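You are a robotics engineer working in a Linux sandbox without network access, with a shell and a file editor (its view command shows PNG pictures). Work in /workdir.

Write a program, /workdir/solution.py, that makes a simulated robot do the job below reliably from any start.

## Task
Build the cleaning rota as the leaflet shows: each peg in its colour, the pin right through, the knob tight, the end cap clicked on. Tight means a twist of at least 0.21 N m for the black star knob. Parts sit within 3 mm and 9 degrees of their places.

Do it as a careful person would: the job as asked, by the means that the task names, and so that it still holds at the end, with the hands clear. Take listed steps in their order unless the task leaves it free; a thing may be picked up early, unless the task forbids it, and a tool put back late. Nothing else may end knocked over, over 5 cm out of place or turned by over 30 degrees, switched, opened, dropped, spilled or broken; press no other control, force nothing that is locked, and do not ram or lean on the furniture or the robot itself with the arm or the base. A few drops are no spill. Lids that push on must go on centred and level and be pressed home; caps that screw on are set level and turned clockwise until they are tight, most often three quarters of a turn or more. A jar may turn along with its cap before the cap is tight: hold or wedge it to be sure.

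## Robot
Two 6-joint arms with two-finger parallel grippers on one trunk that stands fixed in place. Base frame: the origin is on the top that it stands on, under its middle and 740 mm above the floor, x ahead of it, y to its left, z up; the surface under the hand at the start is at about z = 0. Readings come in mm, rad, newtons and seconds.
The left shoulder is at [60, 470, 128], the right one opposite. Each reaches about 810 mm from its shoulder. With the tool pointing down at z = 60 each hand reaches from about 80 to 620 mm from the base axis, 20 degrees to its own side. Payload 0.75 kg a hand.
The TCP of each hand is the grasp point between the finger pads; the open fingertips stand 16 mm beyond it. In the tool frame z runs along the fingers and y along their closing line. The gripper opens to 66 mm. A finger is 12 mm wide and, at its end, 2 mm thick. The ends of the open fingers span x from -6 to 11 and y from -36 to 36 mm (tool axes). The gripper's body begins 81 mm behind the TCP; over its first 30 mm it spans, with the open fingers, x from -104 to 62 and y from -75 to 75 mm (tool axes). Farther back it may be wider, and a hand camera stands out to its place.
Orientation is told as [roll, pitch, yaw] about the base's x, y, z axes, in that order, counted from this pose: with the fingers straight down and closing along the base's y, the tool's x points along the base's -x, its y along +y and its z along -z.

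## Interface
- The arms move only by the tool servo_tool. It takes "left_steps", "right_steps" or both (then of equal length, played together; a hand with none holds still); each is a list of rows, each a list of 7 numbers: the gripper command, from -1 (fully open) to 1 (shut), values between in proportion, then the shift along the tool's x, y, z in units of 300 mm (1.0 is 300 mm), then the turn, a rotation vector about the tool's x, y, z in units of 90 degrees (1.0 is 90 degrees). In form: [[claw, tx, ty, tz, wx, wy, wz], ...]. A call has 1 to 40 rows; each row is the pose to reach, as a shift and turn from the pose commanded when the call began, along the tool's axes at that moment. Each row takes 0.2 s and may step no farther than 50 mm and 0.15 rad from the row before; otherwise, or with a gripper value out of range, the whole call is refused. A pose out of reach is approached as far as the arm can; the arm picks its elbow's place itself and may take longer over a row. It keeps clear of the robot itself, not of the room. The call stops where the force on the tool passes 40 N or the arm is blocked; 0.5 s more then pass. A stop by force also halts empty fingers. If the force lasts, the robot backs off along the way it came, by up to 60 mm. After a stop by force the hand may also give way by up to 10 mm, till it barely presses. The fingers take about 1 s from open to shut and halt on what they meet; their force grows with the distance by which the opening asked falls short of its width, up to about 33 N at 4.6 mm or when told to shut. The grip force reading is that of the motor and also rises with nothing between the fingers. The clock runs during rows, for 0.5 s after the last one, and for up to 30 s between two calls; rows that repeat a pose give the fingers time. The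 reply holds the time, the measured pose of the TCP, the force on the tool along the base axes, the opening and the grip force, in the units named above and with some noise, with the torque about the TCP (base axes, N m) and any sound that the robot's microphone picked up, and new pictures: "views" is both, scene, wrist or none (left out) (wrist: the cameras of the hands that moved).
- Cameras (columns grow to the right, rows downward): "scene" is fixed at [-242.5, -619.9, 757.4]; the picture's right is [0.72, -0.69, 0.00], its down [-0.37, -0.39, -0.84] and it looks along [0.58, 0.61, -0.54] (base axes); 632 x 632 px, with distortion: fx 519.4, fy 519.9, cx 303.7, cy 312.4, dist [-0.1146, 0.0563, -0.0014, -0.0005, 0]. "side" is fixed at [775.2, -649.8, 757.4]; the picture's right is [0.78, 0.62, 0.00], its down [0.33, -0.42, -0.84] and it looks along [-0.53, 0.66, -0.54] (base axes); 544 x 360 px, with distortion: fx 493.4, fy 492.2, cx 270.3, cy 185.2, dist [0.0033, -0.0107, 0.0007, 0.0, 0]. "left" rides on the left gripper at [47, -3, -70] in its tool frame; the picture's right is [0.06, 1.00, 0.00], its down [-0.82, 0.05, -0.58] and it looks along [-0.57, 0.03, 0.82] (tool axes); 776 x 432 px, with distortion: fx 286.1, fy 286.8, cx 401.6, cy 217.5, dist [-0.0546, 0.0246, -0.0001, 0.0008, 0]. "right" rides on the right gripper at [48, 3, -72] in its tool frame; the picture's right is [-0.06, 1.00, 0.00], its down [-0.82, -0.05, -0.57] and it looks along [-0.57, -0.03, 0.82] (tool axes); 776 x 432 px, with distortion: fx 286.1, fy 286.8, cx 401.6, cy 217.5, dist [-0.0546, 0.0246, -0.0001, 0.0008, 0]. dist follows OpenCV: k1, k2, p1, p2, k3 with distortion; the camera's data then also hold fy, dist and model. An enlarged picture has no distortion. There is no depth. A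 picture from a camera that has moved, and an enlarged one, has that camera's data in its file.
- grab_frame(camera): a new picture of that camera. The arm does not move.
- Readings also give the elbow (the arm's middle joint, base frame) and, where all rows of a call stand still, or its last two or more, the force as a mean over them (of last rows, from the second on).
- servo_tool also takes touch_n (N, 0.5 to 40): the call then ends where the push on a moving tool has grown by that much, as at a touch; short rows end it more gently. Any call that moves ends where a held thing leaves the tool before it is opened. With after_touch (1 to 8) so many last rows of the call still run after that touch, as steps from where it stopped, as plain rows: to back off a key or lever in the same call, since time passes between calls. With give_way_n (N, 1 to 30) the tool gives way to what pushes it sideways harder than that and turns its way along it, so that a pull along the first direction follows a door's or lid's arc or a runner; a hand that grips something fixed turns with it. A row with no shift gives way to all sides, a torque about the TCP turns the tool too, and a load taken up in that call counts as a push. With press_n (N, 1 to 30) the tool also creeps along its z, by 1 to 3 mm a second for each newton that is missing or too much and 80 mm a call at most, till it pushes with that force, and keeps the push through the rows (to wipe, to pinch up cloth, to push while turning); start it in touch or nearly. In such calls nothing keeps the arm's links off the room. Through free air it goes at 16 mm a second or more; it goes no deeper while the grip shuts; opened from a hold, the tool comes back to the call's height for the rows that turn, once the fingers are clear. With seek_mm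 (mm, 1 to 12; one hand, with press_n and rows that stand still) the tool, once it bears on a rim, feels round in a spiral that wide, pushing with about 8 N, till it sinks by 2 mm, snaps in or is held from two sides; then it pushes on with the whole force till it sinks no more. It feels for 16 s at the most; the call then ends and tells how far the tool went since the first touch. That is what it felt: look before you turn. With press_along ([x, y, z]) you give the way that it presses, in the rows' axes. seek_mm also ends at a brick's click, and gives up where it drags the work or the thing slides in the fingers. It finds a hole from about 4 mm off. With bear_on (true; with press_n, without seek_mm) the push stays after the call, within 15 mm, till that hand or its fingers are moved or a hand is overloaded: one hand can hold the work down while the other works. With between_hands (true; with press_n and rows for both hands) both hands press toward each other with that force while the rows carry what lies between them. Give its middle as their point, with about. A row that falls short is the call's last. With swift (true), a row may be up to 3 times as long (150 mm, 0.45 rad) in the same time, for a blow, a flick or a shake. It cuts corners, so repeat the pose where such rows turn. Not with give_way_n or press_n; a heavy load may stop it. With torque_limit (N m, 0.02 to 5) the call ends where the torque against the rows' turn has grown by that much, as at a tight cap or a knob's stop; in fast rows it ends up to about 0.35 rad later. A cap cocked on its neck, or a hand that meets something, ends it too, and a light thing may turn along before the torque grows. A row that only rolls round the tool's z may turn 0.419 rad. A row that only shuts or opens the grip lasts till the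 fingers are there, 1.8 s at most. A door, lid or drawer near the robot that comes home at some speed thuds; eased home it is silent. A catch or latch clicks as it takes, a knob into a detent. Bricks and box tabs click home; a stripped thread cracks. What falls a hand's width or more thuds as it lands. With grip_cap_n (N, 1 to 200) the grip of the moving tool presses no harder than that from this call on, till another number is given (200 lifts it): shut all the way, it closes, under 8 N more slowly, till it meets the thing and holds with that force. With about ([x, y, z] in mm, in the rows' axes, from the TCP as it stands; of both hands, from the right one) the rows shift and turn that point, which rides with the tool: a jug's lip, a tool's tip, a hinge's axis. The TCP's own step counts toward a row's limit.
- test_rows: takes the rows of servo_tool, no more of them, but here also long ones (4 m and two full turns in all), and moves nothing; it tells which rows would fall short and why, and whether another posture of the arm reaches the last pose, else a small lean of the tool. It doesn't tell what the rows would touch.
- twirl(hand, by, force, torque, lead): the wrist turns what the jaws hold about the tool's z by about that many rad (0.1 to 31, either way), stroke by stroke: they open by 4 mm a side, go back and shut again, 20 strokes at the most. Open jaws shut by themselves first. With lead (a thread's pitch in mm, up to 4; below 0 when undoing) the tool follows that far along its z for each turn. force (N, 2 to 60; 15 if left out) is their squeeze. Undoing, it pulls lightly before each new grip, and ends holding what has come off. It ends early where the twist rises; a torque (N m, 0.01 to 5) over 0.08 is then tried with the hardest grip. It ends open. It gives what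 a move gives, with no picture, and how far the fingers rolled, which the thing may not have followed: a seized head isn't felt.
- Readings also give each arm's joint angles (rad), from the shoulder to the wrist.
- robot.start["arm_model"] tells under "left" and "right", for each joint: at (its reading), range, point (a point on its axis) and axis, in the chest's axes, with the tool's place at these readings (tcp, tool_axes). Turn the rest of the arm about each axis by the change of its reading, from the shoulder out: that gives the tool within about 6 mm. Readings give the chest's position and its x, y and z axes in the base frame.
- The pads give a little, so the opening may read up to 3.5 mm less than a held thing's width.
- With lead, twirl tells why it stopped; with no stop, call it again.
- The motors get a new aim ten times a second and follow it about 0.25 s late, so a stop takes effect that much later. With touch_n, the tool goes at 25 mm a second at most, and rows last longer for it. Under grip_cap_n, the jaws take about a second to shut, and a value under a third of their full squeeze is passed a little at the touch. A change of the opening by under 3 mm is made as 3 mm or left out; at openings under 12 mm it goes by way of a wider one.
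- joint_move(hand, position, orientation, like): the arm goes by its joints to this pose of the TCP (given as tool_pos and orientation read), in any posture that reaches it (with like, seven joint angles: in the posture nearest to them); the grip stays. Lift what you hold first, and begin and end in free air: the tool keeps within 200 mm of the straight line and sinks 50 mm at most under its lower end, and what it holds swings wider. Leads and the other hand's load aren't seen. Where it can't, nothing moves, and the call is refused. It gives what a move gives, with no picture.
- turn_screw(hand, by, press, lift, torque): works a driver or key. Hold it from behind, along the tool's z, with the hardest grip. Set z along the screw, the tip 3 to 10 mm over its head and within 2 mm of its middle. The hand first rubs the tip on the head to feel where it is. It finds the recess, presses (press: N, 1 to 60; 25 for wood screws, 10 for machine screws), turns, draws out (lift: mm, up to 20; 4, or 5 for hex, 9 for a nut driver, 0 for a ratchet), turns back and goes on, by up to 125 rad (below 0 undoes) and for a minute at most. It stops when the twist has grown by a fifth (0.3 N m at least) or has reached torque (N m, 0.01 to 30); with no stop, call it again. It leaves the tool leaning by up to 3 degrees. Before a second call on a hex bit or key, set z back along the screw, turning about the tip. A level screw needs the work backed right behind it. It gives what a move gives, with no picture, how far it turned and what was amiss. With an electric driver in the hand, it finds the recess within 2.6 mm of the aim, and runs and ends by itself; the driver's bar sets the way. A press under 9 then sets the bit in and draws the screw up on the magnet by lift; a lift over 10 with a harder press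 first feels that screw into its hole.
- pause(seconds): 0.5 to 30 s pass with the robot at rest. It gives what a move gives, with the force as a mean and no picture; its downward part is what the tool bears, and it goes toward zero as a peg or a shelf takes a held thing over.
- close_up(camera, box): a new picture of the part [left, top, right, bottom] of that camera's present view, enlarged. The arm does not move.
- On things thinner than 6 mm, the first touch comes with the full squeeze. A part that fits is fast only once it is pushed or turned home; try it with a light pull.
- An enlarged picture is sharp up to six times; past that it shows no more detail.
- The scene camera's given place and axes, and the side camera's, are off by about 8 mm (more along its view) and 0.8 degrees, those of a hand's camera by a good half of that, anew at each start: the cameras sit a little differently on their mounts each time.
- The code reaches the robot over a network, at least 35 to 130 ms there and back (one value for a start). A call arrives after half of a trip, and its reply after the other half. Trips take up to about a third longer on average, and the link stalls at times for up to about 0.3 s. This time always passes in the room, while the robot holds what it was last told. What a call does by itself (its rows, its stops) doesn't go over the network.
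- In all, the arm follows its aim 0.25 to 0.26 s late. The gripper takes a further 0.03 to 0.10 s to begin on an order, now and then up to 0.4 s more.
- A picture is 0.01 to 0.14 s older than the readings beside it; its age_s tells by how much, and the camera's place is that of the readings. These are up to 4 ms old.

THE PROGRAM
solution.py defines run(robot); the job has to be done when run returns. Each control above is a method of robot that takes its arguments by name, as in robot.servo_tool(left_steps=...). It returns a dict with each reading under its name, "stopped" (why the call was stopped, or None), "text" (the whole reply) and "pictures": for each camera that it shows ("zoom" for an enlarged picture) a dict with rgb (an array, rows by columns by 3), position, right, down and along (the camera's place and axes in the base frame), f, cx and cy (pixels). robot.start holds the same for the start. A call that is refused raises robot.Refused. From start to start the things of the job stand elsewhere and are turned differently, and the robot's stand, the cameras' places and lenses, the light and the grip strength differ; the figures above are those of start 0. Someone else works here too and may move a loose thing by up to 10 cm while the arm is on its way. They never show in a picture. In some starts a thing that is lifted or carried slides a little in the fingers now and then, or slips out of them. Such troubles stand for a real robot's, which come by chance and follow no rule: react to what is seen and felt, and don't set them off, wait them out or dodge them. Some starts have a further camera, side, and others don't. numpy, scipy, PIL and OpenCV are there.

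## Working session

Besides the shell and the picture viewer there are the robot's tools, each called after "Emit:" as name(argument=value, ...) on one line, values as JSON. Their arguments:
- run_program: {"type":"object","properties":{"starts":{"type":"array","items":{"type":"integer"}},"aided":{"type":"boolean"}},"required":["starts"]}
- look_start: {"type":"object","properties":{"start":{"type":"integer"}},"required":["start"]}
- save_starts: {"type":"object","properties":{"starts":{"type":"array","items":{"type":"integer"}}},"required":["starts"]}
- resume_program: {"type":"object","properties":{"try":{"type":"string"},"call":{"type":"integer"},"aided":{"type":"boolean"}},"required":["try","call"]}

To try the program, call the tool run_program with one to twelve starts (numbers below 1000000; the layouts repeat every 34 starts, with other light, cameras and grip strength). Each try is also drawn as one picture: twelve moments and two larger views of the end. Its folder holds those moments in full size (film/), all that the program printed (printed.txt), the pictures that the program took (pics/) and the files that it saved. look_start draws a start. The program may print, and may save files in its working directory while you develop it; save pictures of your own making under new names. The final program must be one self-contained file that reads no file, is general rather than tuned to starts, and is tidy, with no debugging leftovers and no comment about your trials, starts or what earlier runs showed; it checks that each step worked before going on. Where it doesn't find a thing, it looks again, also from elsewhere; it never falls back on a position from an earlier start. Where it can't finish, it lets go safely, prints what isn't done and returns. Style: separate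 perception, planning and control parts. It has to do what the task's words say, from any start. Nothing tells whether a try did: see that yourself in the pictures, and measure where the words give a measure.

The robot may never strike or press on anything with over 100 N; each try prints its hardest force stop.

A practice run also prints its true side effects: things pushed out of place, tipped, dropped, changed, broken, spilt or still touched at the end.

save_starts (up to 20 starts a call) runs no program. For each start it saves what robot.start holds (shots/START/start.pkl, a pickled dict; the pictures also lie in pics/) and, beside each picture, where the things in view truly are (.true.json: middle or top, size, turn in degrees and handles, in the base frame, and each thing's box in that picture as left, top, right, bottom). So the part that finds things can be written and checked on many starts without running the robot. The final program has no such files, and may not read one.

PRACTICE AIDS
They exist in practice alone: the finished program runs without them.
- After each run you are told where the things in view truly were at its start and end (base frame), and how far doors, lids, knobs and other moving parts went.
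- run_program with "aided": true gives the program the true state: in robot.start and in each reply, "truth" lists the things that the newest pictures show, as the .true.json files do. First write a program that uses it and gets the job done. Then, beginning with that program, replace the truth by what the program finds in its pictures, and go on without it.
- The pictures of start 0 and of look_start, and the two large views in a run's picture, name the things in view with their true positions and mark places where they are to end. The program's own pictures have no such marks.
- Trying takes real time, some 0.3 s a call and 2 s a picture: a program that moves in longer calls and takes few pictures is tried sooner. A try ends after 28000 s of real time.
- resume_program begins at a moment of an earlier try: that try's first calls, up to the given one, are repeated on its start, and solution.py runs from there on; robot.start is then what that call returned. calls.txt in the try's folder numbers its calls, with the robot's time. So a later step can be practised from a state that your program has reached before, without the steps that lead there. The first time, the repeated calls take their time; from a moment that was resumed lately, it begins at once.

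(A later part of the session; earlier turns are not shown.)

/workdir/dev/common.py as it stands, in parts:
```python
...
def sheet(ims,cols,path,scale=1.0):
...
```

Emit:
run_program(starts=[0,2,5], aided=true)

```text
start 0: the program ran to its end; ended at 116 s after 111 calls; force stops 0; side effects: none; picture: runs/004_start0/film.png
truly, at the start (base frame, mm): rota board middle [328.0, 367.0, 55.0], turned -89.0 degrees; flat spacer middle [160.0, -46.0, 4.0], turned -175.0 degrees; rota disc middle [236.0, 622.0, 14.0], turned -61.0 degrees; red room peg middle [321.0, 72.0, 26.0], turned -90.0 degrees; orange room peg middle [369.0, 118.0, 26.0], turned -90.0 degrees; yellow room peg middle [321.0, 164.0, 26.0], turned -90.0 degrees; green room peg middle [333.0, -40.0, 20.0], turned 119.0 degrees; blue room peg middle [369.0, 72.0, 26.0], turned -90.0 degrees; purple room peg middle [267.0, 210.0, 20.0], turned 39.0 degrees; black room peg middle [320.0, 207.0, 20.0], turned 96.0 degrees; white room peg middle [369.0, 26.0, 26.0], turned -90.0 degrees; red pointer middle [430.0, 675.0, 4.0], turned -118.0 degrees; lock pin middle [415.0, -35.0, 7.0], turned 80.0 degrees; tall collar middle [251.0, 167.0, 10.0], turned -4.0 degrees; title plate middle [430.0, 124.0, 31.0], turned -90.0 degrees; black star knob middle [226.0, 53.0, 8.0], turned 11.0 degrees
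truly, at the end (base frame, mm): rota board middle [328.0, 367.0, 55.0], turned -89.0 degrees; flat spacer middle [160.0, -46.0, 4.0], turned -175.0 degrees; rota disc middle [236.0, 622.0, 14.0], turned -61.0 degrees; red room peg middle [321.0, 72.0, 26.0], turned -90.0 degrees; orange room peg middle [369.0, 118.0, 26.0], turned -90.0 degrees; yellow room peg middle [321.0, 164.0, 26.0], turned -90.0 degrees; green room peg middle [333.0, -40.0, 20.0], turned 119.0 degrees; blue room peg middle [369.0, 72.0, 26.0], turned -90.0 degrees; purple room peg middle [267.0, 210.0, 20.0], turned 39.0 degrees; black room peg middle [320.0, 207.0, 20.0], turned 96.0 degrees; white room peg middle [369.0, 26.0, 26.0], turned -90.0 degrees; red pointer middle [430.0, 675.0, 4.0], turned -118.0 degrees; lock pin middle [415.0, -35.0, 7.0], turned 80.0 degrees; tall collar middle [251.0, 167.0, 10.0], turned -4.0 degrees; title plate middle [430.0, 124.0, 31.0], turned -90.0 degrees; black star knob middle [226.0, 53.0, 8.0], turned 11.0 degrees
, 365.3, 165.8] [0.0, 0.005, 0.003] [0.3, 0.4, -4.9] [0.487, -0.429, 0.0, 2.201, 0.003, 1.374, 0.489]
2 1 [256.2, 365.4, 167.5] [0.0, 0.007, 0.004] [1.2, 0.0, -6.2] [0.487, -0.429, 0.0, 2.196, 0.003, 1.381, 0.489]
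2 1 [255.5, 366.1, 169.3] [0.0, 0.007, 0.004] [0.0, -1.0, -6.3] [0.487, -0.433, 0.0, 2.192, 0.003, 1.389, 0.489]
2 -1 [255.8, 366.4, 169.5] [0.0, 0.007, 0.004] [0.6, -0.6, -3.0] [0.485, -0.433, 0.0, 2.192, 0.003, 1.389, 0.487]
2 -1 [255.9, 366.4, 169.6] [0.0, 0.007, 0.004] [2.0, -0.8, -1.1] [0.485, -0.433, 0.0, 2.192, 0.003, 1.389, 0.487]
2 -1 [257.3, 365.4, 169.5] [-0.004, 0.0, 0.003] [4.0, -2.8, 2.7] [0.485, -0.433, 0.0, 2.192, 0.003, 1.382, 0.487]
2 -1 [257.6, 365.3, 169.1] [-0.005, -0.002, 0.003] [4.5, -2.9, 4.1] [0.485, -0.433, 0.0, 2.194, 0.003, 1.379, 0.485]
2 -1 [257.7, 365.0, 168.2] [-0.005, -0.003, 0.004] [4.1, -1.8, 4.0] [0.485, -0.433, 0.0, 2.196, 0.003, 1.372, 0.485]
2 -1 [257.7, 365.4, 166.7] [-0.007, -0.005, 0.003] [2.1, -0.9, 4.4] [0.485, -0.433, 0.0, 2.203, 0.003, 1.365, 0.485]
2 -1 [257.5, 365.0, 165.3] [-0.007, -0.007, 0.003] [3.1, -1.5, 5.3] [0.485, -0.433, 0.0, 2.206, 0.003, 1.36, 0.485]
2 -1 [257.5, 365.3, 163.5] [-0.009, -0.007, 0.003] [1.2, -0.7, 5.1] [0.485, -0.433, 0.0, 2.211, 0.003, 1.353, 0.485]
2 -1 [257.9, 365.0, 162.2] [-0.009, -0.011, 0.004] [0.4, -0.7, 5.9] [0.485, -0.433, 0.0, 2.217, 0.003, 1.346, 0.485]
2 -1 [257.1, 365.4, 160.5] [-0.009, -0.009, 0.004] [2.6, -1.3, 5.0] [0.485, -0.433, 0.0, 2.224, 0.003, 1.342, 0.485]
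2 -1 [257.4, 365.3, 159.9] [-0.009, -0.009, 0.004] [1.2, -1.6, 4.9] [0.483, -0.433, 0.0, 2.225, 0.003, 1.339, 0.485]
2 -1 [258.0, 364.7, 158.3] [-0.009, -0.011, 0.004] [-0.4, -1.0, 4.4] [0.483, -0.429, 0.0, 2.227, 0.003, 1.332, 0.485]
2 1 [257.7, 364.9, 158.0] [-0.009, -0.009, 0.004] [3.1, -0.6, 1.7] [0.483, -0.428, 0.0, 2.227, 0.003, 1.332, 0.485]
2 1 [257.6, 364.9, 157.9] [-0.009, -0.009, 0.004] [-0.5, -0.2, -1.3] [0.483, -0.428, 0.0, 2.227, 0.003, 1.332, 0.485]
2 1 [256.5, 365.9, 158.3] [-0.005, -0.001, 0.004] [0.6, 0.6, -3.8] [0.483, -0.428, 0.0, 2.227, 0.003, 1.339, 0.485]
2 1 [256.0, 366.1, 158.2] [-0.003, 0.0, 0.004] [-2.2, 0.5, -5.6] [0.483, -0.429, 0.0, 2.227, 0.003, 1.342, 0.485]
-0.5 50.2 0.1 110.7
0 33.1 0.0 111.7
0.5 16.0 0.0 112.6
0.8 6.1 0.0 113.6
1 0.0 25.6 114.4
-1 66.1 0.0 116.0
dict_keys(['stopped', 'text', 'taken', 'truth', 'pictures'])
left hand would fall short: row 1 (row 1: the arm is stretched; short by 99.0 mm and 0.0 rad; no clear posture reaches the last pose from here)

start 2: the program ran to its end; ended at 117 s after 111 calls; force stops 0; side effects: none; picture: runs/004_start2/film.png
truly, at the start (base frame, mm): rota board middle [352.0, 108.0, 55.0], turned -79.0 degrees; flat spacer middle [578.0, -200.0, 4.0], turned -2.0 degrees; rota disc middle [253.0, 359.0, 14.0], turned 105.0 degrees; red room peg middle [321.0, -178.0, 26.0], turned -90.0 degrees; orange room peg middle [369.0, -132.0, 26.0], turned -90.0 degrees; yellow room peg middle [167.0, -42.0, 20.0], turned -128.0 degrees; green room peg middle [264.0, -89.0, 20.0], turned 48.0 degrees; blue room peg middle [369.0, -178.0, 26.0], turned -90.0 degrees; purple room peg middle [220.0, -103.0, 20.0], turned 101.0 degrees; black room peg middle [369.0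, -86.0, 26.0], turned -90.0 degrees; white room peg middle [360.0, -279.0, 10.0], turned -6.0 degrees; red pointer middle [410.0, 352.0, 4.0], turned -142.0 degrees; lock pin middle [422.0, -323.0, 7.0], turned -133.0 degrees; tall collar middle [160.0, 167.0, 10.0], turned -14.0 degrees; title plate middle [467.0, -107.0, 31.0], turned -106.0 degrees; black star knob middle [194.0, -202.0, 8.0], turned -70.0 degrees
truly, at the end (base frame, mm): rota board middle [352.0, 108.0, 55.0], turned -79.0 degrees; flat spacer middle [578.0, -200.0, 4.0], turned -2.0 degrees; rota disc middle [253.0, 359.0, 14.0], turned 105.0 degrees; red room peg middle [321.0, -178.0, 26.0], turned -90.0 degrees; orange room peg middle [369.0, -132.0, 26.0], turned -90.0 degrees; yellow room peg middle [167.0, -42.0, 20.0], turned -128.0 degrees; green room peg middle [264.0, -89.0, 20.0], turned 48.0 degrees; blue room peg middle [369.0, -178.0, 26.0], turned -90.0 degrees; purple room peg middle [220.0, -103.0, 20.0], turned 101.0 degrees; black room peg middle [369.0, -86.0, 26.0], turned -90.0 degrees; white room peg middle [360.0, -279.0, 10.0], turned -6.0 degrees; red pointer middle [410.0, 352.0, 4.0], turned -142.0 degrees; lock pin middle [422.0, -323.0, 7.0], turned -133.0 degrees; tall collar middle [160.0, 167.0, 10.0], turned -14.0 degrees; title plate middle [467.0, -107.0, 31.0], turned -106.0 degrees; black star knob middle [194.0, -202.0, 8.0], turned -70.0 degrees
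1.023]
2 1 [279.5, 109.8, 170.9] [-0.002, 0.002, 0.001] [-2.4, 1.2, -4.8] [1.023, 0.22, 0.0, 1.473, 0.002, 1.447, 1.023]
2 1 [279.5, 110.0, 172.2] [0.0, 0.002, 0.001] [-1.1, 0.9, -5.3] [1.023, 0.22, 0.0, 1.47, 0.002, 1.452, 1.023]
2 1 [279.3, 110.0, 173.3] [0.0, 0.002, 0.001] [-0.4, 2.0, -5.2] [1.023, 0.22, 0.0, 1.466, 0.002, 1.456, 1.023]
2 -1 [279.3, 109.9, 173.5] [-0.002, 0.002, 0.001] [1.1, -1.1, -2.2] [1.023, 0.22, 0.0, 1.466, 0.002, 1.456, 1.023]
2 -1 [279.6, 109.5, 173.7] [-0.004, 0.0, 0.002] [2.6, -4.7, 0.8] [1.023, 0.22, 0.0, 1.466, 0.002, 1.454, 1.023]
2 -1 [280.0, 109.0, 173.5] [-0.007, -0.002, 0.002] [4.7, -8.1, 2.6] [1.023, 0.22, 0.0, 1.468, 0.002, 1.447, 1.023]
2 -1 [280.3, 108.5, 173.3] [-0.01, -0.003, 0.002] [5.7, -8.0, 2.6] [1.023, 0.22, 0.0, 1.468, 0.003, 1.443, 1.023]
2 -1 [280.2, 108.8, 171.5] [-0.009, -0.003, 0.002] [5.2, -6.6, 3.3] [1.023, 0.22, 0.0, 1.473, 0.003, 1.44, 1.023]
2 -1 [280.6, 108.5, 171.2] [-0.012, -0.005, 0.002] [4.4, -6.4, 3.1] [1.023, 0.22, 0.0, 1.477, 0.003, 1.435, 1.023]
2 -1 [280.6, 108.2, 170.5] [-0.014, -0.005, 0.002] [2.1, -4.9, 3.3] [1.023, 0.22, 0.0, 1.478, 0.003, 1.429, 1.023]
2 -1 [280.6, 108.2, 168.9] [-0.014, -0.005, 0.002] [2.7, -5.0, 4.5] [1.023, 0.218, 0.0, 1.484, 0.003, 1.426, 1.023]
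2 -1 [280.1, 109.1, 167.3] [-0.012, -0.005, 0.002] [3.9, -5.4, 2.6] [1.023, 0.218, 0.0, 1.489, 0.003, 1.421, 1.023]
2 -1 [280.3, 108.8, 166.8] [-0.014, -0.005, 0.002] [3.1, -4.3, 2.9] [1.023, 0.218, 0.0, 1.491, 0.003, 1.417, 1.023]
2 -1 [280.5, 108.5, 165.8] [-0.016, -0.007, 0.001] [2.4, -4.7, 3.1] [1.023, 0.218, 0.0, 1.494, 0.003, 1.414, 1.023]
2 -1 [280.3, 108.9, 163.9] [-0.016, -0.007, 0.001] [2.2, -4.3, 3.6] [1.023, 0.218, 0.0, 1.501, 0.003, 1.407, 1.023]
2 1 [280.3, 108.9, 163.9] [-0.016, -0.007, 0.001] [0.7, -0.4, 1.2] [1.023, 0.218, 0.0, 1.501, 0.003, 1.407, 1.023]
2 1 [280.2, 109.0, 163.9] [-0.014, -0.007, 0.001] [-0.9, 0.5, -0.7] [1.023, 0.218, 0.0, 1.501, 0.003, 1.407, 1.023]
2 1 [279.5, 110.0, 163.8] [-0.009, -0.004, 0.002] [-1.9, 3.2, -3.0] [1.023, 0.218, 0.0, 1.501, 0.003, 1.414, 1.023]
2 1 [279.2, 110.4, 164.5] [-0.007, -0.002, 0.002] [-2.6, 3.3, -4.8] [1.023, 0.218, 0.0, 1.497, 0.003, 1.419, 1.023]
-0.5 49.9 0.1 110.9
0 33.0 0.1 112.2
0.5 16.0 0.0 113.2
0.8 6.1 0.0 114.2
1 0.0 26.1 115.1
-1 65.9 0.1 116.7
dict_keys(['stopped', 'text', 'taken', 'truth', 'pictures'])
left hand would fall short: row 1 (row 1: the arm is stretched; short by 243.0 mm and 0.0 rad; no clear posture reaches the last pose from here)

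start 5: the program ran to its end; ended at 118 s after 111 calls; force stops 0; side effects: none; picture: runs/004_start5/film.png
truly, at the start (base frame, mm): rota board middle [335.0, 250.0, 55.0], turned -90.0 degrees; flat spacer middle [140.0, 269.0, 4.0], turned 118.0 degrees; rota disc middle [303.0, 579.0, 14.0], turned -154.0 degrees; red room peg middle [321.0, -28.0, 26.0], turned -90.0 degrees; orange room peg middle [369.0, 18.0, 26.0], turned -90.0 degrees; yellow room peg middle [315.0, 105.0, 20.0], turned 149.0 degrees; green room peg middle [214.0, -65.0, 20.0], turned -71.0 degrees; blue room peg middle [369.0, -28.0, 26.0], turned -90.0 degrees; purple room peg middle [215.0, 7.0, 10.0], turned 111.0 degrees; black room peg middle [417.0, 98.0, 20.0], turned 40.0 degrees; white room peg middle [263.0, -41.0, 20.0], turned 104.0 degrees; red pointer middle [476.0, 466.0, 4.0], turned -162.0 degrees; lock pin middle [332.0, -184.0, 7.0], turned -91.0 degrees; tall collar middle [484.0, -167.0, 10.0], turned -173.0 degrees; title plate middle [470.0, 55.0, 31.0], turned -87.0 degrees; black star knob middle [152.0, 93.0, 8.0], turned -119.0 degrees
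truly, at the end (base frame, mm): rota board middle [335.0, 250.0, 55.0], turned -90.0 degrees; flat spacer middle [140.0, 269.0, 4.0], turned 118.0 degrees; rota disc middle [303.0, 579.0, 14.0], turned -154.0 degrees; red room peg middle [321.0, -28.0, 26.0], turned -90.0 degrees; orange room peg middle [369.0, 18.0, 26.0], turned -90.0 degrees; yellow room peg middle [315.0, 105.0, 20.0], turned 149.0 degrees; green room peg middle [214.0, -65.0, 20.0], turned -71.0 degrees; blue room peg middle [369.0, -28.0, 26.0], turned -90.0 degrees; purple room peg middle [215.0, 7.0, 10.0], turned 111.0 degrees; black room peg middle [417.0, 98.0, 20.0], turned 40.0 degrees; white room peg middle [263.0, -41.0, 20.0], turned 104.0 degrees; red pointer middle [476.0, 466.0, 4.0], turned -162.0 degrees; lock pin middle [332.0, -184.0, 7.0], turned -91.0 degrees; tall collar middle [484.0, -167.0, 10.0], turned -173.0 degrees; title plate middle [470.0, 55.0, 31.0], turned -87.0 degrees; black star knob middle [152.0, 93.0, 8.0], turned -119.0 degrees
.002, 1.344, 0.826]
2 1 [261.9, 250.5, 166.4] [0.006, 0.005, 0.0] [-0.2, -1.5, -6.6] [0.826, -0.171, 0.0, 1.97, 0.002, 1.351, 0.826]
2 1 [261.9, 250.4, 167.5] [0.005, 0.007, 0.0] [0.8, -0.7, -6.1] [0.826, -0.173, 0.0, 1.967, 0.002, 1.354, 0.826]
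2 1 [261.8, 250.5, 169.2] [0.005, 0.007, 0.0] [0.1, -0.9, -5.9] [0.826, -0.173, 0.0, 1.962, 0.002, 1.361, 0.826]
2 -1 [261.8, 250.5, 169.6] [0.003, 0.005, 0.0] [1.3, -1.4, -3.7] [0.826, -0.173, 0.0, 1.962, 0.002, 1.361, 0.826]
2 -1 [262.5, 249.9, 169.7] [0.002, 0.003, 0.0] [2.0, -2.9, -1.3] [0.826, -0.175, 0.0, 1.962, 0.002, 1.358, 0.826]
2 -1 [263.2, 249.1, 169.7] [-0.003, 0.0, 0.0] [5.5, -4.7, 2.5] [0.826, -0.175, 0.0, 1.962, 0.002, 1.353, 0.826]
2 -1 [263.5, 248.7, 169.5] [-0.005, -0.002, 0.0] [4.9, -5.1, 2.7] [0.826, -0.175, 0.0, 1.962, 0.002, 1.349, 0.826]
2 -1 [263.4, 248.8, 168.6] [-0.005, -0.003, 0.0] [3.5, -3.7, 3.1] [0.826, -0.175, 0.0, 1.965, 0.002, 1.346, 0.826]
2 -1 [263.7, 248.8, 167.6] [-0.007, -0.003, 0.0] [3.8, -3.5, 3.0] [0.826, -0.175, 0.0, 1.969, 0.002, 1.34, 0.826]
2 -1 [263.6, 248.6, 166.0] [-0.009, -0.007, 0.0] [2.2, -3.9, 3.9] [0.826, -0.175, 0.0, 1.974, 0.002, 1.332, 0.826]
2 -1 [263.5, 249.0, 164.7] [-0.008, -0.005, 0.0] [2.5, -2.2, 2.5] [0.826, -0.175, 0.0, 1.979, 0.002, 1.328, 0.826]
2 -1 [263.5, 248.7, 163.6] [-0.01, -0.007, 0.0] [1.3, -1.9, 3.6] [0.826, -0.175, 0.0, 1.983, 0.002, 1.321, 0.826]
2 -1 [263.6, 248.7, 162.5] [-0.01, -0.009, 0.0] [0.8, -2.5, 4.6] [0.826, -0.175, 0.0, 1.986, 0.002, 1.318, 0.824]
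2 -1 [263.8, 248.9, 161.3] [-0.012, -0.009, 0.0] [1.0, -1.4, 3.9] [0.826, -0.175, 0.0, 1.99, 0.002, 1.311, 0.824]
2 -1 [263.1, 249.6, 159.6] [-0.01, -0.009, 0.0] [2.1, -2.8, 4.0] [0.826, -0.175, 0.0, 1.997, 0.002, 1.307, 0.824]
2 1 [263.1, 249.5, 159.5] [-0.01, -0.009, 0.0] [0.0, -0.2, -0.3] [0.826, -0.175, 0.0, 1.997, 0.002, 1.306, 0.824]
2 1 [262.3, 250.1, 159.5] [-0.007, -0.005, 0.0] [-0.8, 1.5, -2.9] [0.826, -0.175, 0.0, 1.997, 0.002, 1.311, 0.824]
2 1 [261.8, 250.6, 159.5] [-0.005, -0.002, 0.0] [-1.4, 1.8, -3.9] [0.826, -0.175, 0.0, 1.997, 0.002, 1.316, 0.824]
2 1 [261.5, 251.3, 159.9] [-0.002, 0.0, 0.0] [-2.2, 2.5, -5.4] [0.826, -0.175, 0.0, 1.995, 0.002, 1.321, 0.824]
-0.5 49.9 0.0 112.7
0 33.0 0.0 113.7
0.5 16.9 0.1 114.7
0.8 5.9 0.1 115.6
1 0.0 26.1 116.6
-1 66.0 0.0 118.2
dict_keys(['stopped', 'text', 'taken', 'truth', 'pictures'])
left hand would fall short: row 1 (row 1: the arm is stretched; short by 140.0 mm and 0.0 rad; no clear posture reaches the last pose from here)
```

```bash
cd /workdir; ls runs; cat runs/*start2/printed.txt | cut -c1-170 | head -130
```

```text
003_start0
004_start0
004_start2
004_start5
t: 4.3
left_tool_pos: [315.3, 116.3, 178.7]
left_orientation: [0.222, 0.14, -0.883]
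left_ft_force: [7.6, -13.6, 2.7]
left_ft_torque: [0.12, 0.24, 0.08]
left_width: 65.9
left_finger_force: 0.1
left_joint angles: [1.035, 0.386, 0.0, 1.225, -0.199, 1.702, 0.127]
left_elbow: [146.1, 325.1, 384.1]
right_tool_pos: [301.8, -470.1, 323.0]
right_orientation: [0.011, 0.007, 0.002]
right_ft_force: [3.6, 0.9, 0.9]
right_ft_torque: [-0.08, -0.2, -0.03]
right_width: 65.9
right_finger_force: 0.0
right_joint angles: [-0.009, -0.335, 0.0, 1.595, 0.01, 1.888, -0.007]
right_elbow: [18.0, -470.1, 431.1]
left joints allow a turn about the tool's z of: [3.142, -2.793]
chest position: [-0.1, 0.0, 128.0]
chest axes: [[1.0, 0.0, 0.0], [0.0, 1.0, 0.0], [0.0, 0.0, 1.0]]
0 [316. 117. 183.] [315.3, 116.3, 178.7] None [7.6, -13.6, 2.7]
1 [284.  84. 201.] [283.5, 87.6, 209.8] None [-6.2, 12.6, -6.3]
2 [336.  95. 189.] [335.5, 96.0, 189.2] None [-8.8, 10.6, -3.3]
3 [266.  91. 199.] [267.1, 86.3, 193.4] None [6.6, -10.2, 3.1]
4 [341. 111. 200.] [338.7, 114.6, 203.4] None [-7.6, 7.2, -4.6]
5 [333.  99. 186.] [333.4, 99.0, 188.3] None [-7.6, 7.9, -5.1]
6 [295.  97. 213.] [296.6, 93.3, 206.0] None [8.0, -11.2, 3.1]
7 [328. 130. 201.] [325.7, 132.2, 207.5] None [-7.7, 5.1, -3.3]
8 [285. 132. 210.] [285.4, 131.0, 210.4] None [-5.0, 8.1, -3.4]
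9 [325. 186. 220.] [327.6, 184.2, 214.7] None [9.1, -10.1, 3.3]
10 [359. 132. 182.] [356.8, 135.2, 188.5] None [-6.4, 8.3, -2.8]
11 [390. 218. 238.] [393.8, 215.7, 229.4] None [5.3, -3.0, -2.8]
12 [377. 109. 219.] [373.0, 109.1, 229.2] None [-10.0, 12.9, -7.2]
13 [373. 106. 218.] [376.2, 105.3, 208.3] None [12.6, -16.2, 5.9]
14 [390. 176. 237.] [391.1, 176.8, 236.6] None [11.7, -10.6, 5.4]
15 [366. 260. 242.] [363.8, 258.5, 243.9] None [9.8, -7.2, 5.2]
16 [329. 179. 219.] [329.1, 182.2, 224.3] None [-7.9, 7.5, -5.0]
17 [245. 110. 193.] [243.6, 108.4, 196.0] None [1.3, -2.0, 4.0]
18 [286. 122. 195.] [288.4, 122.2, 185.6] None [7.2, -7.8, 1.9]
19 [263. 113. 215.] [262.1, 113.6, 216.2] None [6.5, -10.0, 2.8]
20 [328.  84. 226.] [326.3, 87.5, 229.5] None [-7.6, 8.6, -5.2]
21 [338.  79. 187.] [340.0, 79.1, 188.4] None [-7.8, 10.8, -4.9]
22 [280.  90. 194.] [280.0, 85.3, 187.5] None [6.0, -11.3, 2.3]
23 [263. 120. 206.] [262.5, 120.2, 206.2] None [4.9, -9.9, 0.7]
24 [283. 117. 219.] [282.0, 120.2, 225.8] None [-6.1, 10.6, -5.5]
25 [366. 170. 188.] [366.8, 169.6, 188.1] None [-9.4, 9.0, -4.1]
26 [389. 211. 238.] [390.4, 207.4, 232.0] None [10.7, -9.4, 4.2]
27 [386. 140. 228.] [382.4, 144.5, 234.2] None [-7.5, 9.9, -4.2]
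0 1 [283.0, 108.1, 162.3] [-0.002, -0.004, 0.002] [3.7, -6.0, -0.9] [1.019, 0.234, 0.0, 1.484, -0.002, 1.421, 1.019]
0 1 [283.0, 108.2, 162.4] [-0.002, -0.004, 0.002] [2.7, -5.7, -1.0] [1.019, 0.234, 0.0, 1.484, -0.002, 1.421, 1.019]
0 1 [283.4, 108.4, 162.5] [-0.003, -0.004, 0.002] [0.9, -2.2, -2.9] [1.019, 0.234, 0.0, 1.484, -0.002, 1.421, 1.019]
0 1 [284.7, 109.4, 162.8] [-0.003, -0.004, 0.002] [-1.4, 1.9, -4.8] [1.014, 0.234, 0.0, 1.484, -0.002, 1.421, 1.014]
0 1 [286.3, 109.9, 163.0] [-0.003, -0.004, 0.002] [-0.5, 0.6, -2.4] [1.011, 0.234, 0.0, 1.482, -0.002, 1.421, 1.011]
0 1 [287.3, 109.8, 164.3] [-0.007, -0.007, 0.0] [-2.6, 4.3, -4.2] [1.009, 0.234, 0.0, 1.478, -0.002, 1.421, 1.009]
0 1 [289.7, 110.4, 165.8] [-0.009, -0.007, 0.0] [-4.1, 6.3, -4.3] [1.002, 0.232, 0.0, 1.475, 0.0, 1.422, 1.002]
0 1 [290.7, 110.6, 166.3] [-0.011, -0.007, 0.0] [-3.7, 5.5, -3.8] [1.0, 0.232, 0.0, 1.471, 0.0, 1.424, 1.0]
0 -1 [290.7, 110.6, 166.4] [-0.011, -0.009, 0.0] [-1.8, 2.7, -1.3] [1.0, 0.232, 0.0, 1.471, 0.0, 1.424, 1.0]
0 -1 [290.7, 110.5, 166.5] [-0.011, -0.009, 0.0] [1.7, -1.0, 0.9] [1.0, 0.232, 0.0, 1.471, 0.0, 1.424, 1.0]
0 -1 [289.3, 109.8, 166.4] [-0.011, -0.009, 0.0] [3.4, -4.5, 0.6] [1.004, 0.232, 0.0, 1.471, 0.0, 1.424, 1.004]
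0 -1 [287.5, 109.2, 165.9] [-0.009, -0.007, 0.0] [5.9, -8.5, 2.8] [1.009, 0.232, 0.0, 1.473, 0.0, 1.424, 1.009]
0 -1 [286.5, 109.2, 165.5] [-0.007, -0.005, 0.0] [6.4, -8.3, 2.0] [1.011, 0.232, 0.0, 1.477, 0.0, 1.424, 1.011]
0 -1 [285.0, 109.5, 164.2] [-0.005, -0.004, 0.0] [5.1, -6.1, 0.2] [1.012, 0.232, 0.0, 1.48, 0.0, 1.424, 1.012]
0 -1 [284.1, 109.7, 163.3] [-0.003, -0.002, 0.002] [7.0, -10.6, 1.9] [1.014, 0.232, 0.0, 1.484, 0.002, 1.424, 1.014]
0 -1 [282.0, 109.0, 162.8] [-0.002, 0.0, 0.002] [8.6, -11.7, 2.4] [1.019, 0.232, 0.0, 1.485, 0.002, 1.424, 1.019]
0 -1 [281.1, 109.1, 162.4] [-0.002, 0.0, 0.002] [8.1, -10.7, 1.5] [1.021, 0.23, 0.0, 1.491, 0.002, 1.422, 1.021]
0 -1 [280.1, 109.5, 163.0] [-0.002, 0.0, 0.002] [6.8, -11.1, 2.3] [1.023, 0.227, 0.0, 1.492, 0.002, 1.421, 1.023]
0 -1 [278.2, 108.9, 163.0] [-0.002, 0.0, 0.002] [6.2, -11.0, 1.7] [1.026, 0.225, 0.0, 1.496, 0.002, 1.421, 1.026]
0 -1 [277.3, 109.3, 162.9] [-0.002, 0.0, 0.002] [7.6, -11.3, 1.4] [1.028, 0.223, 0.0, 1.499, 0.002, 1.419, 1.028]
0 1 [277.2, 109.4, 163.0] [-0.002, 0.0, 0.002] [4.0, -5.0, -1.0] [1.028, 0.222, 0.0, 1.499, 0.002, 1.419, 1.028]
0 1 [277.2, 109.3, 163.1] [-0.002, 0.0, 0.002] [2.1, -1.7, -0.9] [1.028, 0.222, 0.0, 1.499, 0.002, 1.419, 1.028]
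0 1 [277.3, 109.3, 163.3] [-0.002, 0.0, 0.002] [-1.3, 1.0, -2.1] [1.028, 0.222, 0.0, 1.499, 0.002, 1.419, 1.028]
0 1 [277.9, 109.7, 163.3] [-0.002, 0.0, 0.002] [-1.4, 1.4, -3.4] [1.026, 0.222, 0.0, 1.497, 0.002, 1.419, 1.026]
1 1 [278.7, 110.0, 163.3] [-0.004, 0.0, 0.002] [1.1, -2.7, -1.4] [1.025, 0.222, 0.0, 1.497, 0.002, 1.419, 1.025]
1 1 [280.0, 111.1, 163.4] [-0.004, 0.0, 0.002] [5.6, -8.2, 0.2] [1.021, 0.222, 0.0, 1.497, 0.002, 1.419, 1.021]
1 1 [279.9, 111.2, 163.4] [-0.004, 0.0, 0.002] [6.3, -11.7, 2.3] [1.021, 0.222, 0.0, 1.499, 0.002, 1.419, 1.021]
1 1 [280.5, 113.8, 162.5] [0.0, 0.002, 0.002] [6.3, -11.7, 2.0] [1.016, 0.216, 0.0, 1.508, 0.002, 1.417, 1.016]
1 1 [280.8, 114.7, 162.9] [-0.002, 0.0, 0.002] [6.2, -11.6, 2.0] [1.014, 0.213, 0.0, 1.511, 0.002, 1.417, 1.014]
1 1 [280.5, 116.7, 163.7] [-0.002, 0.0, 0.002] [7.5, -11.0, 0.3] [1.012, 0.208, 0.0, 1.517, 0.002, 1.417, 1.012]
1 1 [280.1, 117.7, 163.3] [-0.002, 0.0, 0.002] [7.7, -11.6, 1.1] [1.012, 0.204, 0.0, 1.524, 0.002, 1.414, 1.012]
1 1 [280.6, 119.2, 163.4] [-0.002, 0.0, 0.0] [6.1, -12.0, 1.8] [1.009, 0.201, 0.0, 1.529, 0.002, 1.412, 1.009]
1 -1 [280.8, 119.5, 163.4] [-0.002, 0.0, 0.002] [3.8, -6.8, 0.0] [1.009, 0.199, 0.0, 1.529, 0.002, 1.412, 1.009]
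1 -1 [280.6, 119.4, 163.6] [-0.002, 0.0, 0.002] [1.1, -1.4, -2.3] [1.009, 0.199, 0.0, 1.529, 0.002, 1.412, 1.009]
1 -1 [280.6, 119.1, 164.1] [-0.004, 0.0, 0.002] [-1.4, 3.4, -4.1] [1.009, 0.199, 0.0, 1.529, 0.002, 1.412, 1.009]
1 -1 [280.4, 117.6, 165.6] [-0.007, -0.004, 0.002] [-3.4, 5.3, -4.3] [1.011, 0.199, 0.0, 1.524, 0.002, 1.412, 1.011]
1 -1 [280.5, 115.7, 167.7] [-0.014, -0.007, 0.002] [-2.9, 8.6, -3.8] [1.014, 0.199, 0.0, 1.515, 0.002, 1.414, 1.014]
1 -1 [279.7, 114.4, 168.9] [-0.014, -0.007, 0.002] [-3.4, 7.6, -3.4] [1.016, 0.199, 0.0, 1.511, 0.002, 1.415, 1.016]
1 -1 [279.6, 113.0, 168.7] [-0.016, -0.007, 0.002] [-6.0, 8.6, -3.3] [1.018, 0.202, 0.0, 1.506, 0.002, 1.415, 1.019]
1 -1 [279.6, 111.3, 169.6] [-0.016, -0.009, 0.002] [-5.5, 10.0, -3.1] [1.019, 0.206, 0.0, 1.497, 0.002, 1.419, 1.021]
1 -1 [280.7, 109.9, 169.1] [-0.016, -0.009, 0.002] [-4.9, 9.2, -3.1] [1.021, 0.211, 0.0, 1.492, 0.002, 1.421, 1.021]
1 -1 [281.4, 108.7, 168.8] [-0.016, -0.007, 0.002] [-5.3, 9.5, -3.7] [1.021, 0.216, 0.0, 1.487, 0.002, 1.421, 1.021]
1 -1 [280.7, 107.7, 169.7] [-0.016, -0.007, 0.002] [-4.3, 9.5, -2.8] [1.023, 0.22, 0.0, 1.48, 0.002, 1.426, 1.023]
1 -1 [280.2, 106.7, 169.3] [-0.016, -0.007, 0.002] [-5.5, 9.7, -3.2] [1.025, 0.222, 0.0, 1.478, 0.002, 1.426, 1.025]
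1 1 [280.3, 106.4, 169.8] [-0.016, -0.009, 0.002] [-2.7, 4.7, -1.3] [1.025, 0.222, 0.0, 1.475, 0.002, 1.426, 1.025]
1 1 [280.3, 106.4, 169.8] [-0.016, -0.007, 0.002] [0.3, -0.8, 1.9] [1.025, 0.222, 0.0, 1.475, 0.002, 1.426, 1.025]
1 1 [280.1, 106.9, 169.1] [-0.014, -0.007, 0.002] [2.7, -5.4, 2.9] [1.025, 0.222, 0.0, 1.478, 0.002, 1.426, 1.025]
1 1 [279.7, 108.8, 166.6] [-0.009, -0.003, 0.002] [4.3, -7.6, 3.0] [1.023, 0.222, 0.0, 1.487, 0.002, 1.426, 1.023]
2 1 [279.6, 109.0, 166.5] [-0.009, -0.003, 0.002] [5.2, -9.1, 2.8] [1.023, 0.222, 0.0, 1.487, 0.002, 1.424, 1.023]
2 1 [279.5, 109.2, 166.5] [-0.007, -0.002, 0.002] [3.3, -4.5, -1.8] [1.023, 0.222, 0.0, 1.487, 0.002, 1.426, 1.023]
2 1 [279.4, 109.6, 166.9] [-0.003, 0.0, 0.002] [-0.3, -1.0, -4.3] [1.023, 0.222, 0.0, 1.487, 0.002, 1.429, 1.023]
2 1 [279.1, 110.2, 168.0] [0.0, 0.002, 0.001] [0.0, 0.6, -5.4] [1.023, 0.222, 0.0, 1.484, 0.002, 1.438, 1.023]
2 1 [279.3, 110.3, 168.2] [-0.002, 0.002, 0.001] [1.3, -0.7, -3.5] [1.023, 0.222, 0.0, 1.482, 0.002, 1.438, 1.023]
2 1 [279.5, 109.8, 170.9] [-0.002, 0.002, 0.001] [-2.4, 1.2, -4.8] [1.023, 0.22, 0.0, 1.473, 0.002, 1.447, 1.023]
2 1 [279.5, 110.0, 172.2] [0.0, 0.002, 0.001] [-1.1, 0.9, -5.3] [1.023, 0.22, 0.0, 1.47, 0.002, 1.452, 1.023]
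2 1 [279.3, 110.0, 173.3] [0.0, 0.002, 0.001] [-0.4, 2.0, -5.2] [1.023, 0.22, 0.0, 1.466, 0.002, 1.456, 1.023]
2 -1 [279.3, 109.9, 173.5] [-0.002, 0.002, 0.001] [1.1, -1.1, -2.2] [1.023, 0.22, 0.0, 1.466, 0.002, 1.456, 1.023]
2 -1 [279.6, 109.5, 173.7] [-0.004, 0.0, 0.002] [2.6, -4.7, 0.8] [1.023, 0.22, 0.0, 1.466, 0.002, 1.454, 1.023]
2 -1 [280.0, 109.0, 173.5] [-0.007, -0.002, 0.002] [4.7, -8.1, 2.6] [1.023, 0.22, 0.0, 1.468, 0.002, 1.447, 1.023]
2 -1 [280.3, 108.5, 173.3] [-0.01, -0.003, 0.002] [5.7, -8.0, 2.6] [1.023, 0.22, 0.0, 1.468, 0.003, 1.443, 1.023]
2 -1 [280.2, 108.8, 171.5] [-0.009, -0.003, 0.002] [5.2, -6.6, 3.3] [1.023, 0.22, 0.0, 1.473, 0.003, 1.44, 1.023]
2 -1 [280.6, 108.5, 171.2] [-0.012, -0.005, 0.002] [4.4, -6.4, 3.1] [1.023, 0.22, 0.0, 1.477, 0.003, 1.435, 1.023]
2 -1 [280.6, 108.2, 170.5] [-0.014, -0.005, 0.002] [2.1, -4.9, 3.3] [1.023, 0.22, 0.0, 1.478, 0.003, 1.429, 1.023]
2 -1 [280.6, 108.2, 168.9] [-0.014, -0.005, 0.002] [2.7, -5.0, 4.5] [1.023, 0.218, 0.0, 1.484, 0.003, 1.426, 1.023]
2 -1 [280.1, 109.1, 167.3] [-0.012, -0.005, 0.002] [3.9, -5.4, 2.6] [1.023, 0.218, 0.0, 1.489, 0.003, 1.421, 1.023]
2 -1 [280.3, 108.8, 166.8] [-0.014, -0.005, 0.002] [3.1, -4.3, 2.9] [1.023, 0.218, 0.0, 1.491, 0.003, 1.417, 1.023]
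2 -1 [280.5, 108.5, 165.8] [-0.016, -0.007, 0.001] [2.4, -4.7, 3.1] [1.023, 0.218, 0.0, 1.494, 0.003, 1.414, 1.023]
2 -1 [280.3, 108.9, 163.9] [-0.016, -0.007, 0.001] [2.2, -4.3, 3.6] [1.023, 0.218, 0.0, 1.501, 0.003, 1.407, 1.023]
2 1 [280.3, 108.9, 163.9] [-0.016, -0.007, 0.001] [0.7, -0.4, 1.2] [1.023, 0.218, 0.0, 1.501, 0.003, 1.407, 1.023]
2 1 [280.2, 109.0, 163.9] [-0.014, -0.007, 0.001] [-0.9, 0.5, -0.7] [1.023, 0.218, 0.0, 1.501, 0.003, 1.407, 1.023]
2 1 [279.5, 110.0, 163.8] [-0.009, -0.004, 0.002] [-1.9, 3.2, -3.0] [1.023, 0.218, 0.0, 1.501, 0.003, 1.414, 1.023]
2 1 [279.2, 110.4, 164.5] [-0.007, -0.002, 0.002] [-2.6, 3.3, -4.8] [1.023, 0.218, 0.0, 1.497, 0.003, 1.419, 1.023]
-0.5 49.9 0.1 110.9
0 33.0 0.1 112.2
0.5 16.0 0.0 113.2
0.8 6.1 0.0 114.2
1 0.0 26.1 115.1
-1 65.9 0.1 116.7
dict_keys(['stopped', 'text', 'taken', 'truth', 'pictures'])
left hand would fall short: row 1 (row 1: the arm is stretched; short by 243.0 mm and 0.0 rad; no clear posture reaches the last pose from here)
```

```bash
cd /workdir/dev; ls ../runs/004_start2/pics | head -12 | tr '\n' ' '; python3 -c "
from common import *
fs=sorted(glob.glob('../runs/004_start2/pics/*_left.png'))
print(len(fs),fs[1],fs[-1])
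sheet([Image.open(fs[i]) for i in (1,4,12,30,-6,-3)],2,'/tmp/a.png')
L=pickle.load(open('../runs/004_start2/log.pkl','rb'))
print(np.round(np.diff([l[2]['wall'] for l in L]),1))
"
```

```text
000_left.json 000_left.png 000_right.json 000_right.png 000_scene.json 000_scene.png 000_side.json 000_side.png 002_left.json 002_left.png 003_left.json 003_left.png 109 ../runs/004_start2/pics/002_left.png ../runs/004_start2/pics/130_left.png
[2.7 3.2 2.3 2.6 2.5 2.2 2.3 2.9 2.9 3.2 3.3 2.6 2.8 2.9 2.6 2.9 3.  3.5
 2.6 2.9 2.6 2.3 2.4 2.5 3.3 2.6 2.7 2.4 2.6 4.7 1.9 1.5 1.9 1.5 1.6 1.5
 1.5 1.8 1.5 1.5 1.7 1.7 1.6 1.6 2.1 1.6 1.7 1.7 1.5 1.6 1.5 1.8 1.6 1.8
 1.7 1.6 1.5 1.6 1.7 1.5 1.6 1.6 1.7 1.5 1.6 1.8 1.5 1.5 1.6 1.4 1.6 1.4
 1.7 1.4 1.4 1.5 1.4 1.5 1.7 1.8 1.4 1.4 1.5 1.5 1.4 1.5 1.7 1.5 1.5 1.5
 1.4 1.3 1.4 1.6 1.4 1.5 1.4 1.4 1.4 1.4 1.7 1.4 1.4 1.5 1.9 1.6 1.6 1.9
 2.2 0.8 0.2]
```

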